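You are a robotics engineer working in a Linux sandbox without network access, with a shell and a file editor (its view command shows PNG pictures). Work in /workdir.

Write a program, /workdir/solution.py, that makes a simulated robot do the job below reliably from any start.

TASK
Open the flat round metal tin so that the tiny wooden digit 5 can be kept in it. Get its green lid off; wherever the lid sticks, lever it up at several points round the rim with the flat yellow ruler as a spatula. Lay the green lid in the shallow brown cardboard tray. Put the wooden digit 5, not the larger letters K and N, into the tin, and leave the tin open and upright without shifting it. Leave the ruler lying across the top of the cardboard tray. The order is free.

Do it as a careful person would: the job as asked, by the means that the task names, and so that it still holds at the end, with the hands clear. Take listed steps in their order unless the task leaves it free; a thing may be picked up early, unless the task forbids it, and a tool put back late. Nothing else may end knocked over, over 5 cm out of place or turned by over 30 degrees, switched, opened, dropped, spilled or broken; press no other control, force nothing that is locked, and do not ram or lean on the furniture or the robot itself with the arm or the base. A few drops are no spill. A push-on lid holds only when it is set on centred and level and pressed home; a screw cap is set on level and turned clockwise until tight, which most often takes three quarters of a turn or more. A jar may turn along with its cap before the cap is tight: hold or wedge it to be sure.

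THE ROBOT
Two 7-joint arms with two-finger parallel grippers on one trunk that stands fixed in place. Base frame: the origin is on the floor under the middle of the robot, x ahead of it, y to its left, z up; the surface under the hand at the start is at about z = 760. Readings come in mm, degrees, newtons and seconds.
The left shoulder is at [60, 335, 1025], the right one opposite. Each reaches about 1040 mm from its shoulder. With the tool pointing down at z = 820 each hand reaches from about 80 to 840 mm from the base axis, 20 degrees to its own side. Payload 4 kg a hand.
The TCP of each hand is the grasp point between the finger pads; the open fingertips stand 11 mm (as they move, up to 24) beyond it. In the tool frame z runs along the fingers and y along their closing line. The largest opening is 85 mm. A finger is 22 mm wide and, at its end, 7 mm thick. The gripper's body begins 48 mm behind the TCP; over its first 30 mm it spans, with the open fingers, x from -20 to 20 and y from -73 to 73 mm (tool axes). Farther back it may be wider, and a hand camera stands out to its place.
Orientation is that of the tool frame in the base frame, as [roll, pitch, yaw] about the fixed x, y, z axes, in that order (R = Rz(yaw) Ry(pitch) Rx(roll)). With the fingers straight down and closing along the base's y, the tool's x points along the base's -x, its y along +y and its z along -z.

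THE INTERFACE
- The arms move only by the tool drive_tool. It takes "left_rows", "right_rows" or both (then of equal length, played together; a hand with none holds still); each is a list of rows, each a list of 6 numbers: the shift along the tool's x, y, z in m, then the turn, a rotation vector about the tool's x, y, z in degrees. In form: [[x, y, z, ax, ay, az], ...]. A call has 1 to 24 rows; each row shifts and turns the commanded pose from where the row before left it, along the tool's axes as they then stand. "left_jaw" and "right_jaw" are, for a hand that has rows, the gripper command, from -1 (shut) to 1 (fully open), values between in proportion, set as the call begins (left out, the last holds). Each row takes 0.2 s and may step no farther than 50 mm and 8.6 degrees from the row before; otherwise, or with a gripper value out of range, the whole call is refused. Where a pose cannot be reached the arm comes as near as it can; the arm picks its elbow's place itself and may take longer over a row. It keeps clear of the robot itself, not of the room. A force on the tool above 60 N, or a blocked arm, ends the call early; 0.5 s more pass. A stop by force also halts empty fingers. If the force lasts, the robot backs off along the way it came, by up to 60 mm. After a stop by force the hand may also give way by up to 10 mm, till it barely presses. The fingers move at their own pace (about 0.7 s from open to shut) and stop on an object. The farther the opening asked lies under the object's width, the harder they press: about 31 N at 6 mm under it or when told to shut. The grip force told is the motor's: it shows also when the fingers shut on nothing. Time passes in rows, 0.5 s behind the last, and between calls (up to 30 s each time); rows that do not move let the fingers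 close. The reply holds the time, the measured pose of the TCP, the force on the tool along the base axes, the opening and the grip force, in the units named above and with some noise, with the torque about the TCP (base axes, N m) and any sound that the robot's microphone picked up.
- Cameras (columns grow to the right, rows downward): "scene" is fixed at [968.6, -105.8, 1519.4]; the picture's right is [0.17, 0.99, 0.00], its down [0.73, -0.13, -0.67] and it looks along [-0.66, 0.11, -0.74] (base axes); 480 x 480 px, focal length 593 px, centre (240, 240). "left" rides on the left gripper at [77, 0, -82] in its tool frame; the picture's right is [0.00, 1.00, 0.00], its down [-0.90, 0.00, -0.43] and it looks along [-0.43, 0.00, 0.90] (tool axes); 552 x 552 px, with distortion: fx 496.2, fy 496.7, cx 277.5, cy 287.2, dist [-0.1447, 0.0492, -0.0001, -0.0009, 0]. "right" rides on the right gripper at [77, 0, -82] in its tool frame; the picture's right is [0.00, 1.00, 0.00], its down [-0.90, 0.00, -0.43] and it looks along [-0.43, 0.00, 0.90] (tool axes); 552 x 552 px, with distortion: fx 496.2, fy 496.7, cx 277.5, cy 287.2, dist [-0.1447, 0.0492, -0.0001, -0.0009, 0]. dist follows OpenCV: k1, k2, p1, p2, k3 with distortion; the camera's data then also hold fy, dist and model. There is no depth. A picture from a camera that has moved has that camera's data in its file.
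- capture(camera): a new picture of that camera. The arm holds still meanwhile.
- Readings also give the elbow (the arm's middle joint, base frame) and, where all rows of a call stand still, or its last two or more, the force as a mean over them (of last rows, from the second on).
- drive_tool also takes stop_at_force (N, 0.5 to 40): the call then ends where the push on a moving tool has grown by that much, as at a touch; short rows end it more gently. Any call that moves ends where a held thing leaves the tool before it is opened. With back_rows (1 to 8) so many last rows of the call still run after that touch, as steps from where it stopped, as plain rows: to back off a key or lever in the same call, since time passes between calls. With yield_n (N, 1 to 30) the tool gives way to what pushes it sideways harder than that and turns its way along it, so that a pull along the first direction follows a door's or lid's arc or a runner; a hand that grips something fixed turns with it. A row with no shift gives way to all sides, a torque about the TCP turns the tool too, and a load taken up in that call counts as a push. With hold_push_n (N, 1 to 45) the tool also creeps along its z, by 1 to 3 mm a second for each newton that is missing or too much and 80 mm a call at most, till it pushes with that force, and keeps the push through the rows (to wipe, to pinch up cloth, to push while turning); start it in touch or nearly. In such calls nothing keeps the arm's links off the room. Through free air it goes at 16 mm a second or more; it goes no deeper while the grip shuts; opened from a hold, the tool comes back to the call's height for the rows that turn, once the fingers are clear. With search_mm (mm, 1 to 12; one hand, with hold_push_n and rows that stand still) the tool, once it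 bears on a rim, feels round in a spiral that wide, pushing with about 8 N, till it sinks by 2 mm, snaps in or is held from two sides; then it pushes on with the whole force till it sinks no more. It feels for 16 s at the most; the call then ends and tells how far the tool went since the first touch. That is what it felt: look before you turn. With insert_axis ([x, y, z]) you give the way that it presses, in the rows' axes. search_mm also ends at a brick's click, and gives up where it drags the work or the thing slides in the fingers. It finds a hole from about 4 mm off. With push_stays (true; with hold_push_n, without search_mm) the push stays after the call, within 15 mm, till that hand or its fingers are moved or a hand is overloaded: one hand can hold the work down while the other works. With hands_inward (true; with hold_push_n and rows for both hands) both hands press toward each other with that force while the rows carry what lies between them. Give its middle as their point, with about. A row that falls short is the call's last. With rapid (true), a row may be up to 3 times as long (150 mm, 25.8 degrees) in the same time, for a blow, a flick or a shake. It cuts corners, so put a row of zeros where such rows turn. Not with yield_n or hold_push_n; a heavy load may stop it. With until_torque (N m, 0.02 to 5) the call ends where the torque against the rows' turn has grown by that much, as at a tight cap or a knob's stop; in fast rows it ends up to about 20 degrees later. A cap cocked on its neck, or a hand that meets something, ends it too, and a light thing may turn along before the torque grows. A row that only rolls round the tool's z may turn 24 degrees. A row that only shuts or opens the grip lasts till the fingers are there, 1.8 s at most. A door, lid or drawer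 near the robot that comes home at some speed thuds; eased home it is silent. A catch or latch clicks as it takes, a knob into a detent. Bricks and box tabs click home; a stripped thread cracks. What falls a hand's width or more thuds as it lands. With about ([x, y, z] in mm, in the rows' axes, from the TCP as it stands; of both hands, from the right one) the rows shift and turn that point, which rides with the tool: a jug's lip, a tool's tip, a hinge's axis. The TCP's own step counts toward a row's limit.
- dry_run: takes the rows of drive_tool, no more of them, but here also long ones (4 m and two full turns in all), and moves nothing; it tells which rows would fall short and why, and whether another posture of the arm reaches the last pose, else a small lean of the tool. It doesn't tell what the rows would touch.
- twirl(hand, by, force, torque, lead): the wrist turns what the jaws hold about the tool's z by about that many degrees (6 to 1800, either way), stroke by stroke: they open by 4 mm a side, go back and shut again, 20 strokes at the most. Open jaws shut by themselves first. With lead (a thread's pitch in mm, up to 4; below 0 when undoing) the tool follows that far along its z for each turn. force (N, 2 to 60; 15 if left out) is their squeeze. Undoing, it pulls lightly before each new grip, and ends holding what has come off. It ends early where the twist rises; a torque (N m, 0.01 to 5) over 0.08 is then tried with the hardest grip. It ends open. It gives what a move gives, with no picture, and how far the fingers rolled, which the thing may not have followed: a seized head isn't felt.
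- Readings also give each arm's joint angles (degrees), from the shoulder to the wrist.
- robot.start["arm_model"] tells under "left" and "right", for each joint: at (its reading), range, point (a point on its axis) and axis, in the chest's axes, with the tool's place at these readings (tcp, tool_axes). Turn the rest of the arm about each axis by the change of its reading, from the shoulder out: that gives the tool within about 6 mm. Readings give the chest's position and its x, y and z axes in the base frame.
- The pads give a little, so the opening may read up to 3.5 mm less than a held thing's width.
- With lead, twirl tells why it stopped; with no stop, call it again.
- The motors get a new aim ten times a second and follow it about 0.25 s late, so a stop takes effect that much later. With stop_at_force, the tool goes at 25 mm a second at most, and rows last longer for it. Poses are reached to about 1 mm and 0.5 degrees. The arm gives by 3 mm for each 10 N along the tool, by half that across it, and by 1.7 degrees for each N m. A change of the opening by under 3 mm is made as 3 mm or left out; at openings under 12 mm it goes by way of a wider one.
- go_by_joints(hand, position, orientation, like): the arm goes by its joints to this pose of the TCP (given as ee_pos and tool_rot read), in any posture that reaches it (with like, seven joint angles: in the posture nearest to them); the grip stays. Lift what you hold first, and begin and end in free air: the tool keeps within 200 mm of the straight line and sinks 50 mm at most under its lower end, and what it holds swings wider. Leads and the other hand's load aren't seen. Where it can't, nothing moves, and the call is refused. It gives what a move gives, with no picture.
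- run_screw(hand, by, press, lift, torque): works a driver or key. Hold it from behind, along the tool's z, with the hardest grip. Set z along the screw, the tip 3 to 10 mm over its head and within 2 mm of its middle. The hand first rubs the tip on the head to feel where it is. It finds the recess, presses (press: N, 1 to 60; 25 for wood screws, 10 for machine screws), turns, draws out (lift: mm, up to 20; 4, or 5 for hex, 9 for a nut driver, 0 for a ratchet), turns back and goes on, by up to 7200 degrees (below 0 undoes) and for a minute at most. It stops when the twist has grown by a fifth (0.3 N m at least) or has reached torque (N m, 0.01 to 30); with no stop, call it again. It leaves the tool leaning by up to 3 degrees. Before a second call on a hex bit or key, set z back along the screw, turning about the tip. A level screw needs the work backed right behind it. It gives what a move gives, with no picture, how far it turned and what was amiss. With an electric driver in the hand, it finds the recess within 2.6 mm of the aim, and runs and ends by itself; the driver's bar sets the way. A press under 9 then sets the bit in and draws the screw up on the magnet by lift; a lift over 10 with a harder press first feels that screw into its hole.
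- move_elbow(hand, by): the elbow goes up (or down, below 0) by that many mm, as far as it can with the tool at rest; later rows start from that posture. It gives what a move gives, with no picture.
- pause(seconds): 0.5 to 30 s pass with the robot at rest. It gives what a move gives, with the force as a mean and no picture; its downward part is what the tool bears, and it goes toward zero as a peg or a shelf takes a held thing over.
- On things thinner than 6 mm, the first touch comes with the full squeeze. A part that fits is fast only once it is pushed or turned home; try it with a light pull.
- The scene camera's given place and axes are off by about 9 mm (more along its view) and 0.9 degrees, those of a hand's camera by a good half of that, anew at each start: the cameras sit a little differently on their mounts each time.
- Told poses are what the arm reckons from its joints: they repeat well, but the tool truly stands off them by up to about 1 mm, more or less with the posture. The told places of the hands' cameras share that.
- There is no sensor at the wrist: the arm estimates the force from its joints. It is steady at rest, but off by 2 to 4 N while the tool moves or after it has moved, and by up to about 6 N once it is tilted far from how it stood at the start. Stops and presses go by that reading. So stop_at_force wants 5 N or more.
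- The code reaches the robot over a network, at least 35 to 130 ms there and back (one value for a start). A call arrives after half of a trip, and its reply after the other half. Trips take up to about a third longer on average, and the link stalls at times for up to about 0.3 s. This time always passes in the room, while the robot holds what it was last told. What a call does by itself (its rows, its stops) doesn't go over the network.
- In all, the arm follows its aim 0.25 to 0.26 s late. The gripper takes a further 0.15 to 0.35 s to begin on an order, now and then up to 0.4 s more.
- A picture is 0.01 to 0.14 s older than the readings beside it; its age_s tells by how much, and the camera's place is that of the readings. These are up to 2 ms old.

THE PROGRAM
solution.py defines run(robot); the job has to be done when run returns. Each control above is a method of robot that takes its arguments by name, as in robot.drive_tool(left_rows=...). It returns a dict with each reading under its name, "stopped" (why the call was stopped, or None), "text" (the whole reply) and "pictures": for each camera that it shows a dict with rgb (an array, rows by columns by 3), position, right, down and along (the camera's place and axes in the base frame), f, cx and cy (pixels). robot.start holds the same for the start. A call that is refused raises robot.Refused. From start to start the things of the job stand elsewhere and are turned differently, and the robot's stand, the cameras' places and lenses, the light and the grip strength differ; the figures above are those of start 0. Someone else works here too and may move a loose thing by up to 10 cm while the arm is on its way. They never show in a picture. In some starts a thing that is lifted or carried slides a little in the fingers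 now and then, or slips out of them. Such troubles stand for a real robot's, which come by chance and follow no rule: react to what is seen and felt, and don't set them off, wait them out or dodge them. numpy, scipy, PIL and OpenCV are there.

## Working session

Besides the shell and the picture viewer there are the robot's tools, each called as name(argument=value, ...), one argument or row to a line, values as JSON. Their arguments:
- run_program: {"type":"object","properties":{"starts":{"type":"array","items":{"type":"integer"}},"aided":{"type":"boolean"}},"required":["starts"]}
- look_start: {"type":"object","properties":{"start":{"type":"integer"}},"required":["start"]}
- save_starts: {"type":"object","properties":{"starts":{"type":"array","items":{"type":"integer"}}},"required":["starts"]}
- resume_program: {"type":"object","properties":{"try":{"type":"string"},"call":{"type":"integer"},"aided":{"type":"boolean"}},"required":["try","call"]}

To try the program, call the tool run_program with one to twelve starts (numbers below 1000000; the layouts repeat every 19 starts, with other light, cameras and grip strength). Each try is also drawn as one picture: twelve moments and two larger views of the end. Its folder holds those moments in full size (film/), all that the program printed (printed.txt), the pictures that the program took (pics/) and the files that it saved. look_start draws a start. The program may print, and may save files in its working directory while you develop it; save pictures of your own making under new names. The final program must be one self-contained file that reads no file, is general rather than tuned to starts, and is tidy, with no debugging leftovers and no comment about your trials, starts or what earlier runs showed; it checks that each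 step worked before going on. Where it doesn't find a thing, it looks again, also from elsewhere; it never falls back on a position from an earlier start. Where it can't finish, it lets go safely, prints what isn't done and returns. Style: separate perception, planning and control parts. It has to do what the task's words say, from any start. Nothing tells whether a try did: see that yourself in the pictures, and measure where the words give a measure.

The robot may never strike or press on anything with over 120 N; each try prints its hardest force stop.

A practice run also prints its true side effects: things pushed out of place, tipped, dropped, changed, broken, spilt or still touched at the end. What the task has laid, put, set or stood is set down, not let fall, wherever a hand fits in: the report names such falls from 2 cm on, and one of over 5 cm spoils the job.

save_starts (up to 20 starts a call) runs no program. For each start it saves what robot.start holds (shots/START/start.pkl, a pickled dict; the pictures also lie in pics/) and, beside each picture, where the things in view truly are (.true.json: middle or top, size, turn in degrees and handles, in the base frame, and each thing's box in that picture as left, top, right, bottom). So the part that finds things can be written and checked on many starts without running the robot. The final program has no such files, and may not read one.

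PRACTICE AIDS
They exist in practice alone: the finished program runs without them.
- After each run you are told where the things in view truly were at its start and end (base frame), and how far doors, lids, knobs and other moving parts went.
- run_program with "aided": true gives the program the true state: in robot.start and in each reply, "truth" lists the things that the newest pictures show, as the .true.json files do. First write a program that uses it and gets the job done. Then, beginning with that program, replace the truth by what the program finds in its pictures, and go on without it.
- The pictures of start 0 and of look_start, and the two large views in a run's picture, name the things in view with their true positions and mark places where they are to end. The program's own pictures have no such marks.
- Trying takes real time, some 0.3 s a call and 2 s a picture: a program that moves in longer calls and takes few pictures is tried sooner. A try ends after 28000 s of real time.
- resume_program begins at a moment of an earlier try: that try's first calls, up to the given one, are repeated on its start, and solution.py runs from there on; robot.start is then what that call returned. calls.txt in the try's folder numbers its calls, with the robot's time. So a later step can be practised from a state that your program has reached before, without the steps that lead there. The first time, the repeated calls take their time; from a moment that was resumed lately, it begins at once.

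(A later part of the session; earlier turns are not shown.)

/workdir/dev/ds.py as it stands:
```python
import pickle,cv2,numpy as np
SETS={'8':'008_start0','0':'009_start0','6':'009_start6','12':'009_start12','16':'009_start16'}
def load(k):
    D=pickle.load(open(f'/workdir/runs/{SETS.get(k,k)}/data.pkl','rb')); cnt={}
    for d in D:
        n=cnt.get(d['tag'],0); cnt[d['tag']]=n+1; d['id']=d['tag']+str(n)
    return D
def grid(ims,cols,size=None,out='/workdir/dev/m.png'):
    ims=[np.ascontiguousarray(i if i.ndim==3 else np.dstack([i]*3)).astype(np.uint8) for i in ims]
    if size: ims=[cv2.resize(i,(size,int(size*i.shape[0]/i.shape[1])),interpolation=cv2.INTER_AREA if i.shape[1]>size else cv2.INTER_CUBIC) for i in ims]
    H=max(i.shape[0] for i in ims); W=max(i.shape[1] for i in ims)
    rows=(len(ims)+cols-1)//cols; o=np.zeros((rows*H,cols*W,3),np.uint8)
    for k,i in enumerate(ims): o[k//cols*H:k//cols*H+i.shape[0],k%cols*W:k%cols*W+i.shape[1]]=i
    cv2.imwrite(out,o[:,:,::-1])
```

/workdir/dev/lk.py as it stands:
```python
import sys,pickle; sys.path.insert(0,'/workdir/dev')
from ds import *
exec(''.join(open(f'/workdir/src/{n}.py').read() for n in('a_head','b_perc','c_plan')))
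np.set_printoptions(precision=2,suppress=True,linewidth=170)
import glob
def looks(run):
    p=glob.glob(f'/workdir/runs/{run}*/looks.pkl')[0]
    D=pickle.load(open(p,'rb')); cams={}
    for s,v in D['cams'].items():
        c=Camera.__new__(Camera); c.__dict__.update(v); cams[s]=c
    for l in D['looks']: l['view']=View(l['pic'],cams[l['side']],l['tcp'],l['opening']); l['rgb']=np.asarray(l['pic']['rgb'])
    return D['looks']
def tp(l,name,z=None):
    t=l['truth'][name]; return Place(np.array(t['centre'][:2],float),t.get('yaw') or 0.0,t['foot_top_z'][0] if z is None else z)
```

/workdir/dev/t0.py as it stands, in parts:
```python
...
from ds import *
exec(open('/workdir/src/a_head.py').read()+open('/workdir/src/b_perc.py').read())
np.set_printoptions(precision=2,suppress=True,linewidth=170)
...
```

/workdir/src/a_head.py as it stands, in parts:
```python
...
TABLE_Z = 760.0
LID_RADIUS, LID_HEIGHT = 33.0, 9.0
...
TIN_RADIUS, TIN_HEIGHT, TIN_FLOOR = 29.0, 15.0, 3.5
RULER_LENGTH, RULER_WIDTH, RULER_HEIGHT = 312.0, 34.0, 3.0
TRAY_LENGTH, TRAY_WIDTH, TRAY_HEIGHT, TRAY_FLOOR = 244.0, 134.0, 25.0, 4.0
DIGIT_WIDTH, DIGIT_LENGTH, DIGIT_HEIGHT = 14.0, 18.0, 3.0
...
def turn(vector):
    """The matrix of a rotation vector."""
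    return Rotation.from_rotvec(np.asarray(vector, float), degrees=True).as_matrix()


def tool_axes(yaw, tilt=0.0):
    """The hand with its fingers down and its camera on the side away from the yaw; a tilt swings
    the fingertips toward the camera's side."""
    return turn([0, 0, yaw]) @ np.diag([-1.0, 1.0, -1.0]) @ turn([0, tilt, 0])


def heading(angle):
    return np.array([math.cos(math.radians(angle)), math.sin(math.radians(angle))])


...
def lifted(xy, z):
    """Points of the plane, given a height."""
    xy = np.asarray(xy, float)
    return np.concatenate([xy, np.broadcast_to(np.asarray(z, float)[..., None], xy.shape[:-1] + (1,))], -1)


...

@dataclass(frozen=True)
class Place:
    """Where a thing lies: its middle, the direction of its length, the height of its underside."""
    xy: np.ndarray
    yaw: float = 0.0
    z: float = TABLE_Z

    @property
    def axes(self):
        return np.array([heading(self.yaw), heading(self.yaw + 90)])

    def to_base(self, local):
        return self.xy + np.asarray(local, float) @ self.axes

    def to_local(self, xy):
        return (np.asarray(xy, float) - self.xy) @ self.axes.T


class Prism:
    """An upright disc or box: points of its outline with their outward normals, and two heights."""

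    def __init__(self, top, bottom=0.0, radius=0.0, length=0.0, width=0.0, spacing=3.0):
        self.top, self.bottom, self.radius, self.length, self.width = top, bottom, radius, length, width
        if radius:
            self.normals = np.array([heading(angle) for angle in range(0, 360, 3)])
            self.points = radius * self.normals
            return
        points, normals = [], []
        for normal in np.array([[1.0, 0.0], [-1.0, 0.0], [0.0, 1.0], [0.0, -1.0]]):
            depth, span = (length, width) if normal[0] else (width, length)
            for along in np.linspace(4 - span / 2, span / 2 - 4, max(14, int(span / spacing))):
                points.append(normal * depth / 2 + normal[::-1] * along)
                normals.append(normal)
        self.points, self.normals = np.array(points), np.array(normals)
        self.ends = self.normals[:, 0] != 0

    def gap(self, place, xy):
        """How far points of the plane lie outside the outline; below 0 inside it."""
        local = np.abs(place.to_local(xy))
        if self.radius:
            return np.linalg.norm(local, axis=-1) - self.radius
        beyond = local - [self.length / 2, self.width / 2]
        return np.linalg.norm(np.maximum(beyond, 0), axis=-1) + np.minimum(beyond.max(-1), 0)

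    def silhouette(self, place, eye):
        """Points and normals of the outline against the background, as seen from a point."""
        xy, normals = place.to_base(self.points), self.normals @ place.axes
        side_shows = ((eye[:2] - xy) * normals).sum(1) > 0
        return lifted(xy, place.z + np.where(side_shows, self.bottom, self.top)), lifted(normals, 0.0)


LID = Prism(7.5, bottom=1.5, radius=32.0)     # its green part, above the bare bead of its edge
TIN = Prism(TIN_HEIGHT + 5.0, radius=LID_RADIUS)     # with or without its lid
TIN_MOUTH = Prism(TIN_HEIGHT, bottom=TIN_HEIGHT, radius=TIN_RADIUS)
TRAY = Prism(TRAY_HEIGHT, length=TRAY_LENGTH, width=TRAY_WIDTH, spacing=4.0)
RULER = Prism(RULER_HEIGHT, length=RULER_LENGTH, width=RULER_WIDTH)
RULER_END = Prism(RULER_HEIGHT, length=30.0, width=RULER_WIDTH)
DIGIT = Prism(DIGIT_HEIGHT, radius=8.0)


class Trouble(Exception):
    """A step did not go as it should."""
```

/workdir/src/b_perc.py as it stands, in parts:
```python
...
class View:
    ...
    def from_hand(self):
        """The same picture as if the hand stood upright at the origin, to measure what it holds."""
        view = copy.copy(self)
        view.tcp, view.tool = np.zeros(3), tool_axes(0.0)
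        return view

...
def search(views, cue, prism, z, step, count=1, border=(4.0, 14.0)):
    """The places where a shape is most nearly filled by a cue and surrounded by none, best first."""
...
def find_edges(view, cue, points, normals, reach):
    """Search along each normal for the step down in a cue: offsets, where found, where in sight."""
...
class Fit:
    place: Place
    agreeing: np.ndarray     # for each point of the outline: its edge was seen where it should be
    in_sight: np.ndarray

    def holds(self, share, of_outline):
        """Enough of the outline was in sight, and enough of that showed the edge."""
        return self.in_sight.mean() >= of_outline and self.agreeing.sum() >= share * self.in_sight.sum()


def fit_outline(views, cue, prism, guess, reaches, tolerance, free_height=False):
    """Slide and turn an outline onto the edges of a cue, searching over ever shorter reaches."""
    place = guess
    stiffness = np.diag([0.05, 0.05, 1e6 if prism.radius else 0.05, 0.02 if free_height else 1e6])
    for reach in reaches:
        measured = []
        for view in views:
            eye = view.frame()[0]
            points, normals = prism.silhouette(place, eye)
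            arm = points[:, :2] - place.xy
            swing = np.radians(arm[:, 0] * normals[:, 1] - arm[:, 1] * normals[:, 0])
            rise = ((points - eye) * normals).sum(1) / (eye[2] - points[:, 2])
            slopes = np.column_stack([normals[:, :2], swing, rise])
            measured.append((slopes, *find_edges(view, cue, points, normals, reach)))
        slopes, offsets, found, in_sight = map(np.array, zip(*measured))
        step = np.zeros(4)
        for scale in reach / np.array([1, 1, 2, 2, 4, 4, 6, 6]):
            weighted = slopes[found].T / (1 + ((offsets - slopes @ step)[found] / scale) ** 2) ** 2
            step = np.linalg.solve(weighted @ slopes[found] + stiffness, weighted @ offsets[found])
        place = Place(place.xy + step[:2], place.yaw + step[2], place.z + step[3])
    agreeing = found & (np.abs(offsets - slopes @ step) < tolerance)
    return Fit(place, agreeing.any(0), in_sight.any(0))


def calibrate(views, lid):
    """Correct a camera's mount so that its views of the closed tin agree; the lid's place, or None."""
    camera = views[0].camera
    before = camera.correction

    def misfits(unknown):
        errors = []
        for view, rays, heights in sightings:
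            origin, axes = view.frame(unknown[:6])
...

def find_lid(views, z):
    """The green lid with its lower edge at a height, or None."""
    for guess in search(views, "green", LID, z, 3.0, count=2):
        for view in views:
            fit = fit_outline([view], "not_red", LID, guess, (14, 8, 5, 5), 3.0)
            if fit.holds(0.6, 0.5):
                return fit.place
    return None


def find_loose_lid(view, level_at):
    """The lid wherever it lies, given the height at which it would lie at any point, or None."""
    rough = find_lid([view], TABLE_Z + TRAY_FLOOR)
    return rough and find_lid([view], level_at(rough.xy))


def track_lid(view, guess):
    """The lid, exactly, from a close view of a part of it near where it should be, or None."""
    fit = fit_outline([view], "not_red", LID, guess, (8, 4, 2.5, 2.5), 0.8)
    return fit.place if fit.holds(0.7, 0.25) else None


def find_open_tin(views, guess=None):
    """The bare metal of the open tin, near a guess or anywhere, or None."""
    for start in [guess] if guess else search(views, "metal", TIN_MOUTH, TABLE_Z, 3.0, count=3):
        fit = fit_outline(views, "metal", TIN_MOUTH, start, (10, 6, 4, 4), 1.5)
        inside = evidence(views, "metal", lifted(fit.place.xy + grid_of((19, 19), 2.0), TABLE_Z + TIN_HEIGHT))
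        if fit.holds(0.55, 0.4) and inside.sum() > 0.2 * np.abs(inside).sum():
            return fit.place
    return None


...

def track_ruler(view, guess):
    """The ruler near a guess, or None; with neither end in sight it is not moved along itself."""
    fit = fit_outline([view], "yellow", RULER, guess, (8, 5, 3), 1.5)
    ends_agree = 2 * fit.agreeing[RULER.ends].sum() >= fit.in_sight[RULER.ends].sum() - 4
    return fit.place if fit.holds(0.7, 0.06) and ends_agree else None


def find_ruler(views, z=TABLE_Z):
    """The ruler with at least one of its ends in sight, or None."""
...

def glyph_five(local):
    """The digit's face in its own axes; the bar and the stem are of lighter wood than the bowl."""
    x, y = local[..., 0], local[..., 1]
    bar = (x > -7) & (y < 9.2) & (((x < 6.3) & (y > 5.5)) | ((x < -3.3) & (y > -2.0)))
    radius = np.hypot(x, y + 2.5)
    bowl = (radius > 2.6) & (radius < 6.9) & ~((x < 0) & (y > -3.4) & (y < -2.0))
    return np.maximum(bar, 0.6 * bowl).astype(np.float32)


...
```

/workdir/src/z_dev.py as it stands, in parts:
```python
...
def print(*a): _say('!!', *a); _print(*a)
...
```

View /workdir/dev/m.png

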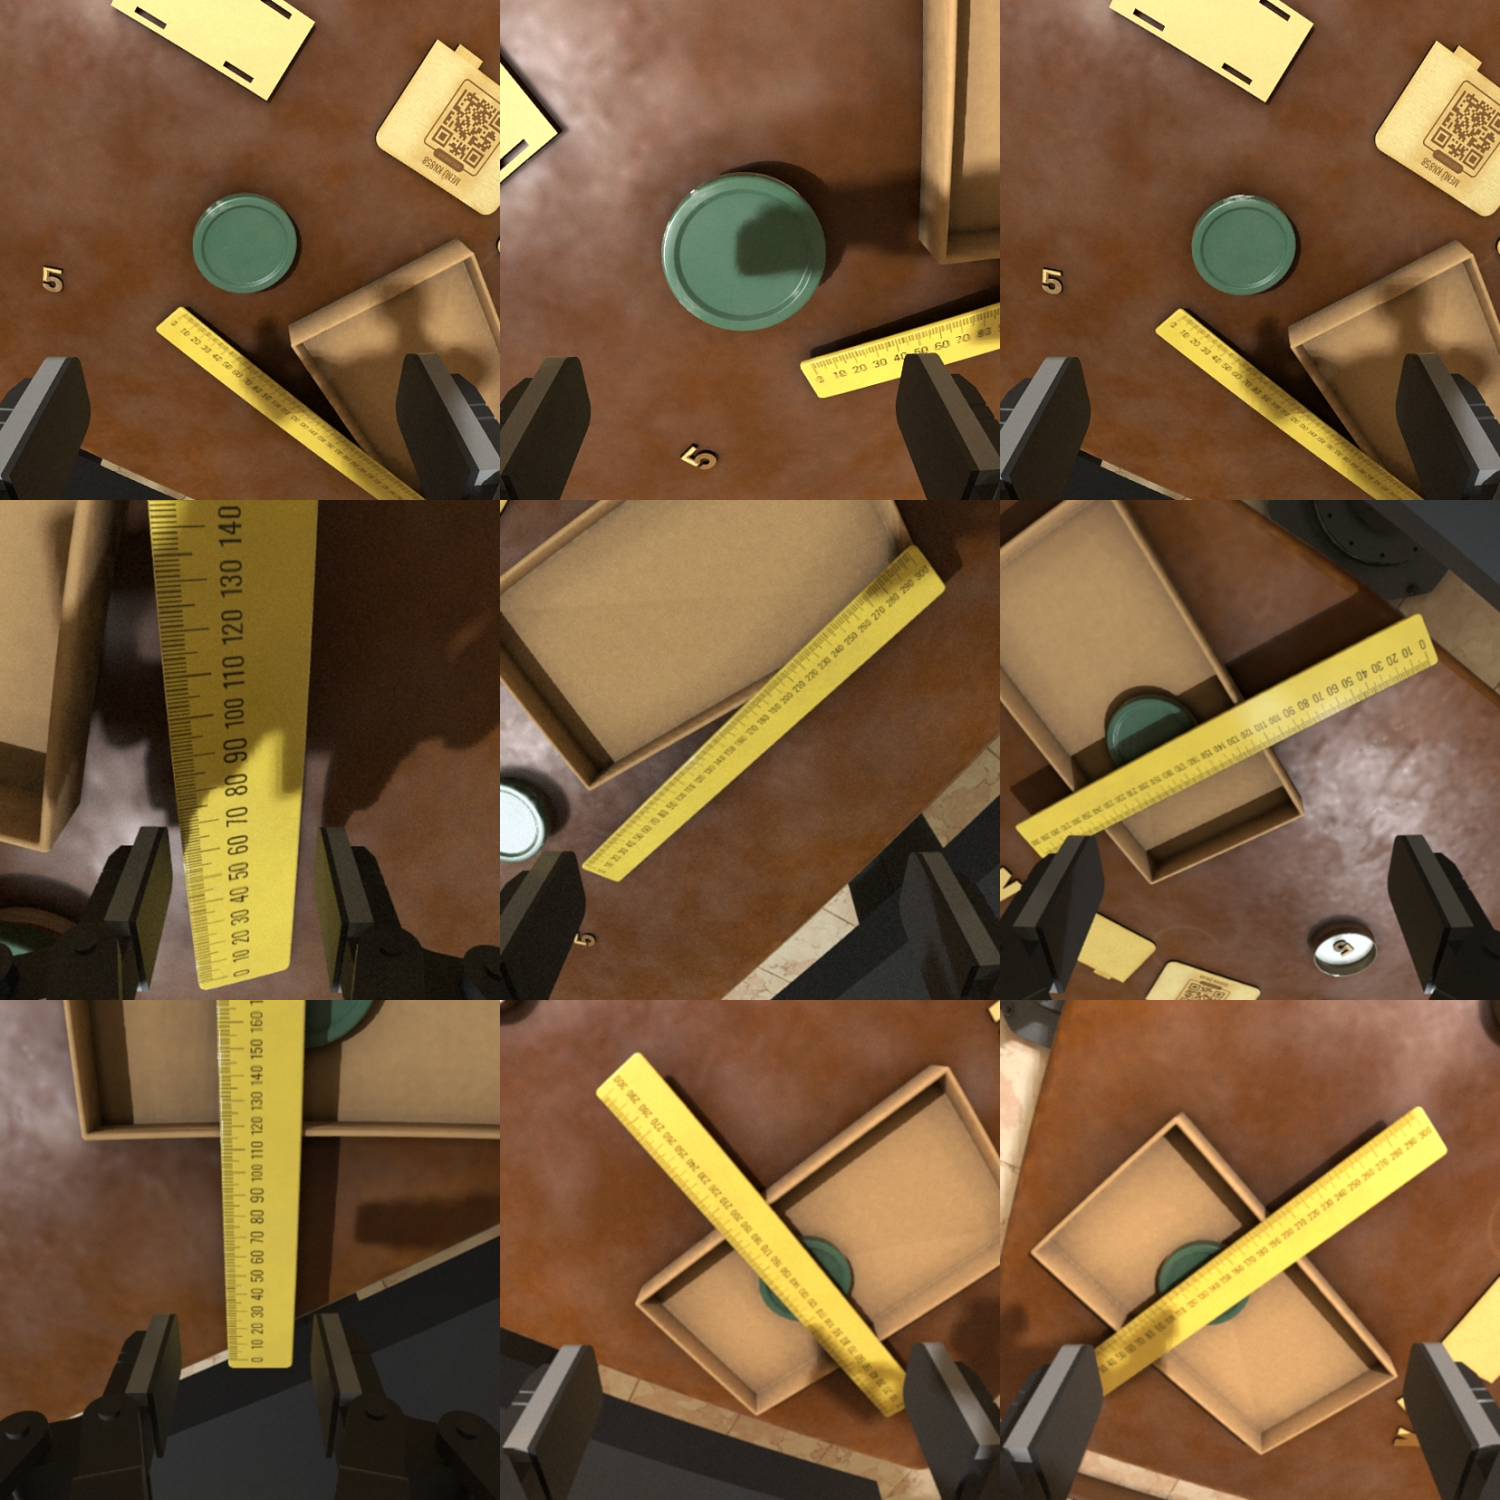

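```bash
cd /workdir && cp -r src src_v1 && cat > dev/ed.py <<'E'
def sub(f,a,b,n=1):
    f='/workdir/src/'+f; s=open(f).read(); assert s.count(a)>=1,(f,a); open(f,'w').write(s.replace(a,b) if n==0 else s.replace(a,b,n))
def between(f,a,b,new):
    f='/workdir/src/'+f; s=open(f).read(); i=s.index(a); j=s.index(b,i+1) if b else len(s); open(f,'w').write(s[:i]+new+s[j:])
E
python3 - <<'E'
exec(open('/workdir/dev/ed.py').read())
between('a_head.py','@dataclass(frozen=True)\nclass Place','class Prism','''@dataclass(frozen=True)
class Place:
    """How a thing lies: the middle of its underside, the direction of its length, and the angles
    at which its length and its width rise."""
    xy: np.ndarray
    yaw: float = 0.0
    z: float = TABLE_Z
    slope: float = 0.0
    roll: float = 0.0

    @property
    def axes(self):
        return np.array([heading(self.yaw), heading(self.yaw + 90)])

    @cached_property
    def frame(self):
        return Rotation.from_euler("xyz", [self.roll, -self.slope, self.yaw], degrees=True).as_matrix()

    def to_base(self, local):
        return self.xy + np.asarray(local, float) @ self.axes

    def to_local(self, xy):
        return (np.asarray(xy, float) - self.xy) @ self.axes.T

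    def to_space(self, local, height=0.0):
        """Points of the thing, at a height above its underside, with its lean taken into account."""
        return lifted(self.xy, self.z) + lifted(local, height) @ self.frame.T


''')
between('a_head.py','class Prism','class Trouble','''class Prism:
    """A disc or box, solid or only a wall: points of its outline, their outward normals, two heights."""

    def __init__(self, top, bottom=0.0, radius=0.0, length=0.0, width=0.0, wall=math.inf, spacing=3.0):
        self.top, self.bottom, self.wall = top, bottom, wall
        self.radius, self.length, self.width = radius, length, width
        if radius:
            self.normals = np.array([heading(angle) for angle in range(0, 360, 3)])
            self.points = radius * self.normals
            return
        points, normals = [], []
        for normal in np.array([[1.0, 0.0], [-1.0, 0.0], [0.0, 1.0], [0.0, -1.0]]):
            depth, span = (length, width) if normal[0] else (width, length)
            for along in np.linspace(4 - span / 2, span / 2 - 4, max(14, int(span / spacing))):
                points.append(normal * depth / 2 + normal[::-1] * along)
                normals.append(normal)
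        self.points, self.normals = np.array(points), np.array(normals)
        self.ends = self.normals[:, 0] != 0

    def gap(self, place, xy):
        """How far points of the plane lie from the shape; below 0 within it."""
        local = np.abs(place.to_local(xy))
        if self.radius:
            outside = np.linalg.norm(local, axis=-1) - self.radius
        else:
            beyond = local - [self.length / 2, self.width / 2]
            outside = np.linalg.norm(np.maximum(beyond, 0), axis=-1) + np.minimum(beyond.max(-1), 0)
        return np.maximum(outside, -outside - self.wall)

    def heights(self, place):
        """The heights of the underside, all round the outline."""
        return place.to_space(self.points)[:, 2]

    def silhouette(self, place, eye):
        """Points and level normals of the outline against the background, as seen from a point."""
        sides = lifted(self.normals, 0.0) @ place.frame.T
        side_shows = ((eye - place.to_space(self.points)) * sides).sum(1) > 0
        points = place.to_space(self.points, np.where(side_shows, self.bottom, self.top))
        return points, lifted(self.normals @ place.axes, 0.0)


LID = Prism(7.5, bottom=1.5, radius=32.0)     # its green part, above the bare bead of its edge
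WHOLE_LID = Prism(LID_HEIGHT, radius=LID_RADIUS)
TIN = Prism(TIN_HEIGHT, bottom=TIN_HEIGHT, radius=TIN_RADIUS)
TRAY = Prism(TRAY_HEIGHT, length=TRAY_LENGTH, width=TRAY_WIDTH, spacing=4.0)
TRAY_WALL = Prism(TRAY_HEIGHT, length=TRAY_LENGTH, width=TRAY_WIDTH, wall=6.0)
TRAY_BOTTOM = Prism(TRAY_FLOOR, length=TRAY_LENGTH, width=TRAY_WIDTH)
RULER = Prism(RULER_HEIGHT, length=RULER_LENGTH, width=RULER_WIDTH)
DIGIT = Prism(DIGIT_HEIGHT, radius=8.0)


''')
sub('b_perc.py','TIN_MOUTH','TIN',0)
between('b_perc.py','def fit_outline','def calibrate','''def fit_outline(views, cue, prism, guess, reaches, tolerance, damping=()):
    """Slide and turn an outline onto the edges of a cue, searching over ever shorter reaches.
    Its height, slope and roll are fitted too, as far as a damping is given for each in turn."""
    place = guess
    stiffness = np.diag([0.05, 0.05, 1e9 if prism.radius else 0.05, *(*damping, 1e9, 1e9, 1e9)[:3]])
    for reach in reaches:
        measured = []
        for view in views:
            eye = view.frame()[0]
            points, normals = prism.silhouette(place, eye)
            across = lifted(normals[:, :2], ((points - eye) * normals).sum(1) / (eye[2] - points[:, 2]))
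            moments = np.radians(np.cross(points - lifted(place.xy, place.z), across))
            effects = np.column_stack([across[:, :2], moments[:, 2], across[:, 2],
                                       -moments[:, :2] @ place.axes[1], moments @ place.frame[:, 0]])
            measured.append((effects, *find_edges(view, cue, points, normals, reach)))
        effects, offsets, found, in_sight = map(np.array, zip(*measured))
        step = np.zeros(6)
        for scale in reach / np.array([1, 1, 2, 2, 4, 4, 6, 6]):
            weighted = effects[found].T / (1 + ((offsets - effects @ step)[found] / scale) ** 2) ** 2
            step = np.linalg.solve(weighted @ effects[found] + stiffness, weighted @ offsets[found])
        place = Place(place.xy + step[:2], *([place.yaw, place.z, place.slope, place.roll] + step[2:]))
    agreeing = found & (np.abs(offsets - effects @ step) < tolerance)
    return Fit(place, agreeing.any(0), in_sight.any(0))


''')
E
cat > /tmp/t.py <<'E'
exec(open('/workdir/dev/lk.py').read())
import re
def tips(run):
    L=looks(run); log=open(glob.glob(f'/workdir/runs/{run}*/log.txt')[0]).read().split('\n'); out=[]
    for k,l in enumerate(log):
        if 'find_ruler_tip' in l:
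            j=k
            while 'look #' not in log[j]: j-=1
            out.append(L[int(re.search(r'#(\d+)',log[j]).group(1))])
    return out
import pickle
T=[(s,l) for s in range(20,30) for l in tips(f'012_start{s}')]
def est(view,cue2,damp):
    view=view.from_hand()
    guess=Place(np.array([-45+156.,0]),0.0,-23.3)
    r=fit_outline([view],'yellow',RULER,guess,(10,6,3,2),0.7,damp)
    if cue2: r=fit_outline([view],'yellow_share',RULER,r.place,(2.5,2.0),0.7,damp)
    return r
for s,l in T:
    v=l['view']; t=l['truth']['ruler']; tilt=math.degrees(math.asin(v.tool[2,0]))
    o=f"{s} sag {-tilt-t['tilt'] if tilt<-4 else t['tilt']:5.1f} low {t['foot_top_z'][0] if tilt<-4 else 0:.0f}"
    for c2 in (0,1):
        r=est(v,c2,(0.02,0.05)); p=r.place; tip=p.to_space([-156,0],3.0)
        w=v.tcp+v.tool@tool_axes(0).T@tip
        side=(~RULER.ends)&r.agreeing
        o+=f" | {-p.slope:5.1f} tip {tip} low {w[2]-3:.1f} n {side.sum()} far {RULER.points[side,0].max()+156:.0f}"
    print(o)
E
python3 /tmp/t.py
```

```text
20 sag   0.0 low 0 |   1.4 tip [-44.74  -0.37 -19.77] low 796.1 n 45 far 119 |  -0.4 tip [-44.12  -0.4  -21.66] low 794.2 n 38 far 116
20 sag   0.0 low 766 |  -0.4 tip [-44.8   -0.39 -19.87] low 767.1 n 43 far 116 |  -0.3 tip [-44.06  -0.38 -21.59] low 765.5 n 42 far 116
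20 sag  -0.2 low 766 |  -1.1 tip [-44.29  -0.38 -21.27] low 765.5 n 43 far 113 |  -0.1 tip [-43.7   -0.41 -21.62] low 765.3 n 44 far 116
20 sag   0.0 low 765 |  -1.1 tip [-44.11  -0.42 -21.67] low 764.0 n 43 far 113 |  -0.5 tip [-44.07  -0.38 -21.77] low 763.9 n 45 far 116
21 sag   4.0 low 0 |   3.0 tip [-43.82   0.22 -20.56] low 794.9 n 48 far 119 |   4.2 tip [-44.13   0.16 -19.14] low 796.3 n 49 far 122
21 sag   4.2 low 768 |   3.6 tip [-43.96   0.15 -19.17] low 766.8 n 47 far 119 |   4.5 tip [-44.29   0.04 -18.56] low 767.3 n 48 far 122
21 sag   7.0 low 769 |   7.5 tip [-44.37   0.13 -15.05] low 769.4 n 53 far 128 |   8.0 tip [-43.36   0.13 -16.54] low 768.1 n 54 far 131
21 sag   7.1 low 767 |   9.5 tip [-44.8    0.16 -14.12] low 769.2 n 55 far 137 |   8.2 tip [-43.85   0.14 -16.3 ] low 767.2 n 49 far 131
22 sag   0.0 low 0 |  -0.4 tip [-45.52   0.02 -19.78] low 795.4 n 42 far 116 |  -0.1 tip [-44.84  -0.07 -21.41] low 793.8 n 42 far 116
22 sag  -0.6 low 765 |  -0.2 tip [-45.68  -0.03 -19.43] low 766.3 n 44 far 116 |   0.1 tip [-44.76  -0.1  -21.25] low 764.6 n 44 far 116
22 sag  -0.1 low 766 |  -1.6 tip [-44.75   0.09 -21.87] low 764.3 n 43 far 113 |  -0.1 tip [-44.3   -0.02 -21.21] low 765.0 n 40 far 116
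22 sag  -0.1 low 765 |  -1.0 tip [-44.79  -0.15 -21.42] low 764.2 n 46 far 116 |  -0.2 tip [-44.93  -0.07 -21.28] low 764.3 n 46 far 116
23 sag   0.0 low 0 |  -1.5 tip [-44.13  -0.16 -22.39] low 792.7 n 32 far 98 |  -0.1 tip [-44.51  -0.27 -21.23] low 793.9 n 32 far 98
23 sag  -0.2 low 766 |  -1.3 tip [-44.17  -0.19 -21.93] low 764.3 n 32 far 98 |  -0.2 tip [-44.49  -0.27 -21.22] low 764.9 n 32 far 98
23 sag   2.1 low 767 |   2.1 tip [-44.59  -0.2  -18.96] low 767.2 n 33 far 101 |   2.7 tip [-43.95  -0.24 -19.77] low 766.4 n 36 far 104
23 sag   0.0 low 0 |   0.8 tip [-44.97  -0.12 -19.89] low 795.2 n 34 far 101 |  -0.1 tip [-44.31  -0.23 -21.15] low 794.0 n 31 far 101
23 sag   0.0 low 766 |   1.1 tip [-44.95  -0.16 -19.77] low 766.4 n 33 far 101 |  -0.1 tip [-44.23  -0.22 -21.14] low 765.2 n 32 far 101
24 sag   0.0 low 0 |  -1.5 tip [-43.36   0.26 -22.59] low 791.7 n 44 far 113 |  -0.4 tip [-43.56   0.22 -21.3 ] low 793.0 n 44 far 113
24 sag  -0.1 low 766 |  -0.9 tip [-43.58   0.1  -21.17] low 765.2 n 44 far 113 |  -0.2 tip [-43.69   0.09 -20.86] low 765.5 n 44 far 113
24 sag   0.0 low 0 |   1.4 tip [-44.24  -0.14 -18.78] low 797.3 n 46 far 116 |  -0.2 tip [-43.58  -0.16 -20.83] low 795.3 n 38 far 113
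24 sag  -0.2 low 766 |   1.2 tip [-44.24  -0.16 -18.65] low 767.6 n 46 far 116 |  -0.2 tip [-43.54  -0.16 -20.73] low 765.6 n 42 far 113
24 sag   0.1 low 765 |  -0.4 tip [-43.9   -0.18 -19.55] low 765.8 n 44 far 113 |   0.1 tip [-43.21  -0.18 -20.72] low 764.7 n 45 far 113
25 sag   4.0 low 0 |   2.5 tip [-44.18  -0.23 -19.98] low 795.0 n 52 far 128 |   3.8 tip [-44.2   -0.36 -19.09] low 795.9 n 55 far 131
25 sag   3.9 low 767 |   3.3 tip [-44.35  -0.29 -18.35] low 766.8 n 53 far 128 |   4.2 tip [-44.36  -0.45 -18.45] low 766.7 n 56 far 131
25 sag   1.0 low 0 |  -0.9 tip [-44.96  -0.37 -19.27] low 796.7 n 44 far 116 |  -0.4 tip [-43.88  -0.55 -21.46] low 794.5 n 47 far 119
25 sag  -1.1 low 766 |  -0.6 tip [-44.97  -0.39 -19.14] low 767.9 n 45 far 116 |  -0.3 tip [-43.78  -0.52 -21.23] low 766.0 n 44 far 119
25 sag  -0.8 low 765 |   1.0 tip [-45.34  -0.3  -18.45] low 767.5 n 47 far 119 |  -0.4 tip [-44.22  -0.42 -21.15] low 765.0 n 44 far 119
26 sag   0.0 low 0 |   1.1 tip [-45.21  -0.26 -19.93] low 796.6 n 38 far 104 |  -0.1 tip [-44.32  -0.39 -21.97] low 794.5 n 32 far 104
26 sag  -0.1 low 766 |   1.6 tip [-45.15  -0.34 -19.76] low 766.9 n 38 far 104 |   0.2 tip [-44.29  -0.38 -21.84] low 765.0 n 34 far 104
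26 sag   2.0 low 768 |   1.6 tip [-44.66  -0.33 -19.51] low 767.6 n 37 far 104 |   2.2 tip [-43.73  -0.35 -20.78] low 766.5 n 38 far 107
26 sag   1.7 low 767 |   1.1 tip [-44.05  -0.14 -21.36] low 765.5 n 37 far 104 |   2.1 tip [-44.29  -0.27 -20.72] low 766.1 n 39 far 107
26 sag   0.0 low 0 |  -1.5 tip [-43.54   0.08 -23.6 ] low 792.0 n 36 far 101 |  -0.5 tip [-43.85   0.   -22.69] low 792.9 n 37 far 104
26 sag  -0.3 low 767 |  -1.2 tip [-43.75  -0.02 -22.76] low 765.0 n 36 far 101 |  -0.2 tip [-44.01  -0.13 -22.1 ] low 765.6 n 36 far 104
27 sag   0.0 low 0 |  -1.9 tip [-44.87   0.06 -23.02] low 792.2 n 47 far 116 |  -0.4 tip [-44.91   0.06 -21.87] low 793.4 n 48 far 119
27 sag   0.1 low 766 |  -1.0 tip [-45.03  -0.02 -21.16] low 765.3 n 47 far 116 |  -0.1 tip [-45.03  -0.05 -21.17] low 765.3 n 48 far 119
27 sag   0.1 low 766 |  -0.2 tip [-45.73  -0.05 -19.  ] low 766.8 n 45 far 116 |   0.0 tip [-44.71  -0.16 -21.22] low 764.8 n 46 far 119
27 sag   0.1 low 766 |   2.1 tip [-45.73  -0.3  -19.25] low 766.6 n 51 far 125 |   0.3 tip [-45.16  -0.05 -20.73] low 765.2 n 46 far 122
28 sag   0.0 low 0 |  -1.3 tip [-44.2    0.42 -22.13] low 791.3 n 37 far 104 |  -0.3 tip [-44.09   0.23 -21.56] low 791.9 n 38 far 104
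28 sag   0.2 low 766 |  -1.1 tip [-44.14   0.21 -21.62] low 764.8 n 37 far 104 |  -0.1 tip [-44.17   0.15 -21.32] low 765.1 n 38 far 104
28 sag   0.1 low 766 |  -0.8 tip [-44.31   0.31 -20.71] low 765.5 n 37 far 104 |   0.3 tip [-43.6    0.11 -21.04] low 765.2 n 38 far 104
28 sag   0.3 low 766 |  -0.1 tip [-44.86   0.17 -19.87] low 766.1 n 37 far 104 |   0.2 tip [-44.03   0.03 -21.24] low 764.9 n 34 far 104
29 sag   0.0 low 0 |  -2.1 tip [-44.37  -0.25 -23.24] low 790.5 n 38 far 104 |  -0.4 tip [-44.57  -0.27 -21.78] low 792.0 n 38 far 104
29 sag   0.2 low 766 |  -1.1 tip [-44.51  -0.39 -21.76] low 764.4 n 36 far 104 |  -0.2 tip [-44.64  -0.33 -21.46] low 764.7 n 38 far 104
29 sag   5.0 low 0 |  -0.2 tip [-44.91   0.08 -18.97] low 796.5 n 35 far 101 |   0.1 tip [-44.17  -0.03 -20.61] low 794.9 n 37 far 104
29 sag  -0.8 low 765 |  -0.1 tip [-44.9    0.03 -18.94] low 766.4 n 37 far 104 |   0.2 tip [-44.17   0.02 -20.38] low 765.1 n 36 far 104
29 sag  -1.3 low 765 |   1.4 tip [-45.21   0.15 -17.99] low 767.5 n 37 far 107 |   0.0 tip [-44.43   0.02 -20.25] low 765.3 n 30 far 104
```

```bash
cd /workdir && python3 - <<'E'
exec(open('/workdir/dev/ed.py').read())
between('b_perc.py','def find_lid(','def find_open_tin','''def find_lid(views, z):
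    """The green lid, taken to lie level with its lower edge at a height, or None."""
    for guess in search(views, "green", LID, z, 3.0, count=2):
        for view in views:
            fit = fit_outline([view], "not_red", LID, guess, (14, 8, 5, 5), 3.0)
            if fit.holds(0.6, 0.5):
                return fit.place
    return None


def find_loose_lid(views):
    """The lid at any height and lean, from views from at least two sides, or None."""
    for guess in search(views, "green", LID, TABLE_Z + 8.0, 3.0, count=2):
        fit = fit_outline(views, "not_red", LID, guess, (14, 10, 6, 4, 3, 3), 1.5, damping=(0.02, 0.02, 0.02))
        if fit.holds(0.6, 0.5) and fit.witnesses >= 2:
            return fit.place
    return None


def track_lid(view, guess):
    """The lid from a close view of a part of it near where it should be, or None."""
    fit = fit_outline([view], "not_red", LID, guess, (8, 4, 2.5, 2.5), 1.6)
    return fit.place if fit.holds(0.65, 0.25) else None


''')
between('b_perc.py','def track_ruler(','def glyph_five','''def find_ruler(views):
    """The ruler, taken to lie flat on the table, with at least one of its ends in sight, or None."""
    for guess in search(views, "yellow", RULER, TABLE_Z, 3.0, count=2):
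        fit = fit_outline(views, "yellow", RULER, guess, (14, 10, 6, 6), 3.0)
        if fit.holds(0.65, 0.3) and fit.agreeing[RULER.ends].sum() >= 8:
            return fit.place
    return None


def find_loose_ruler(views):
    """The ruler at any height and lean, from views from at least two sides, or None."""
    for guess in search(views, "yellow", RULER, TABLE_Z + 12.0, 3.0, count=2):
        for roll in (0.0, 30.0, -30.0):
            fit = fit_outline(views, "yellow", RULER, replace(guess, roll=roll), (24, 16, 10, 6, 4, 3), 1.5,
                              damping=(0.02, 0.02, 0.02))
            if fit.holds(0.75, 0.5) and fit.witnesses >= 2 and fit.agreeing[RULER.ends].sum() >= 8:
                return fit_outline(views, "yellow_share", RULER, fit.place, (3, 3), 1.5, (0.02, 0.02, 0.02)).place
    return None


def track_ruler(view, guess):
    """The ruler near a guess, or None; with neither end in sight it is not moved along itself."""
    fit = fit_outline([view], "yellow", RULER, guess, (8, 5, 3), 1.5)
    ends_agree = 2 * fit.agreeing[RULER.ends].sum() >= fit.in_sight[RULER.ends].sum() - 4
    return fit.place if fit.holds(0.7, 0.06) and ends_agree else None


def track_held_ruler(view, guess):
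    """How the ruler lies in the hand that holds it by an end, were that hand upright at the origin, or None."""
    views = [view.from_hand()]
    rough = fit_outline(views, "yellow", RULER, guess, (10, 6, 3, 2), 0.8, damping=(0.02, 0.05))
    if not rough.holds(0.6, 0.1) or rough.agreeing[RULER.ends].sum() < 7:
        return None
    return fit_outline(views, "yellow_share", RULER, rough.place, (2.5, 2.0), 0.8, damping=(0.02, 0.05)).place


''')
sub('b_perc.py','''    in_sight: np.ndarray

''','''    in_sight: np.ndarray
    witnesses: int           # the number of views that bear out a fair part of the outline

''')
sub('b_perc.py','''    return Fit(place, agreeing.any(0), in_sight.any(0))''','''    return Fit(place, agreeing.any(0), in_sight.any(0), int((agreeing.mean(1) > 0.25).sum()))''')
E
cat > /tmp/t.py <<'E'
exec(open('/workdir/dev/lk.py').read())
import time
def show(p): return p and f"({p.xy[0]:.1f},{p.xy[1]:.1f}) yaw {p.yaw:.1f} z {p.z:.1f} slope {p.slope:.1f} roll {p.roll:.1f}"
for run,pairs in (('012_start29',[(39,41),(41,44),(39,44)]),('012_start25',[(49,50),(50,51),(53,54),(58,59)]),('012_start24',[(57,58),(58,59)])):
    L=looks(run)
    for a,b in pairs:
        t0=time.time(); p=find_loose_ruler([L[a]['view'],L[b]['view']]); t=L[b]['truth']['ruler']
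        print(run,a,b,show(p),p and RULER.heights(p).min().round(1),t['centre'],t['yaw'],t['tilt'],t['foot_top_z'],round(time.time()-t0,1))
L=looks('012_start29')
print(show(find_loose_lid([L[33]['view'],L[34]['view']])),L[33]['truth']['tin lid'])
print(show(track_lid(L[34]['view'],Place(np.array([520.,0]),0,771))))
E
python3 /tmp/t.py
```

```text
012_start29 39 41 (421.4,-144.6) yaw 82.5 z 777.6 slope -5.0 roll -17.7 759.4 [421.0, -145.0, 779.0] -97.0 17 [760.0, 798.0] 0.7
012_start29 41 44 None None [421.0, -145.0, 779.0] -97.0 17 [760.0, 798.0] 0.5
012_start29 39 44 (421.5,-144.5) yaw 82.5 z 777.8 slope -5.1 roll -17.9 759.0 [421.0, -145.0, 779.0] -97.0 17 [760.0, 798.0] 0.6
012_start25 49 50 (360.6,-111.1) yaw 151.6 z 785.7 slope 0.4 roll 1.3 784.2 [359.0, -112.0, 786.0] -28.0 0 [785.0, 788.0] 0.6
012_start25 50 51 (360.1,-111.3) yaw 151.9 z 784.2 slope -0.4 roll 0.8 783.0 [359.0, -112.0, 786.0] -28.0 0 [785.0, 788.0] 0.6
012_start25 53 54 (359.9,-111.2) yaw 151.8 z 784.4 slope -0.3 roll -0.3 783.5 [359.0, -112.0, 786.0] -28.0 0 [785.0, 788.0] 0.4
012_start25 58 59 (359.6,-111.0) yaw 151.8 z 784.3 slope -0.3 roll 0.0 783.5 [359.0, -112.0, 786.0] -28.0 0 [785.0, 788.0] 0.5
012_start24 57 58 (427.0,-187.8) yaw 64.0 z 784.1 slope 0.5 roll -1.5 782.5 [427.0, -189.0, 786.0] 64.0 0 [785.0, 788.0] 0.4
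012_start24 58 59 (427.0,-187.9) yaw 64.0 z 784.8 slope 0.2 roll 1.3 783.8 [427.0, -189.0, 786.0] 64.0 0 [785.0, 788.0] 0.4
(521.4,0.4) yaw 0.0 z 773.6 slope -4.2 roll 2.3 {'name': 'tin lid', 'centre': [522.0, 0.0, 777.0], 'size': [66.0, 66.0, 10.0], 'yaw': 90.0, 'tilt': 6, 'foot_top_z': [768.0, 787.0]}
(521.0,-0.2) yaw -0.0 z 771.0 slope -0.0 roll 0.0
```

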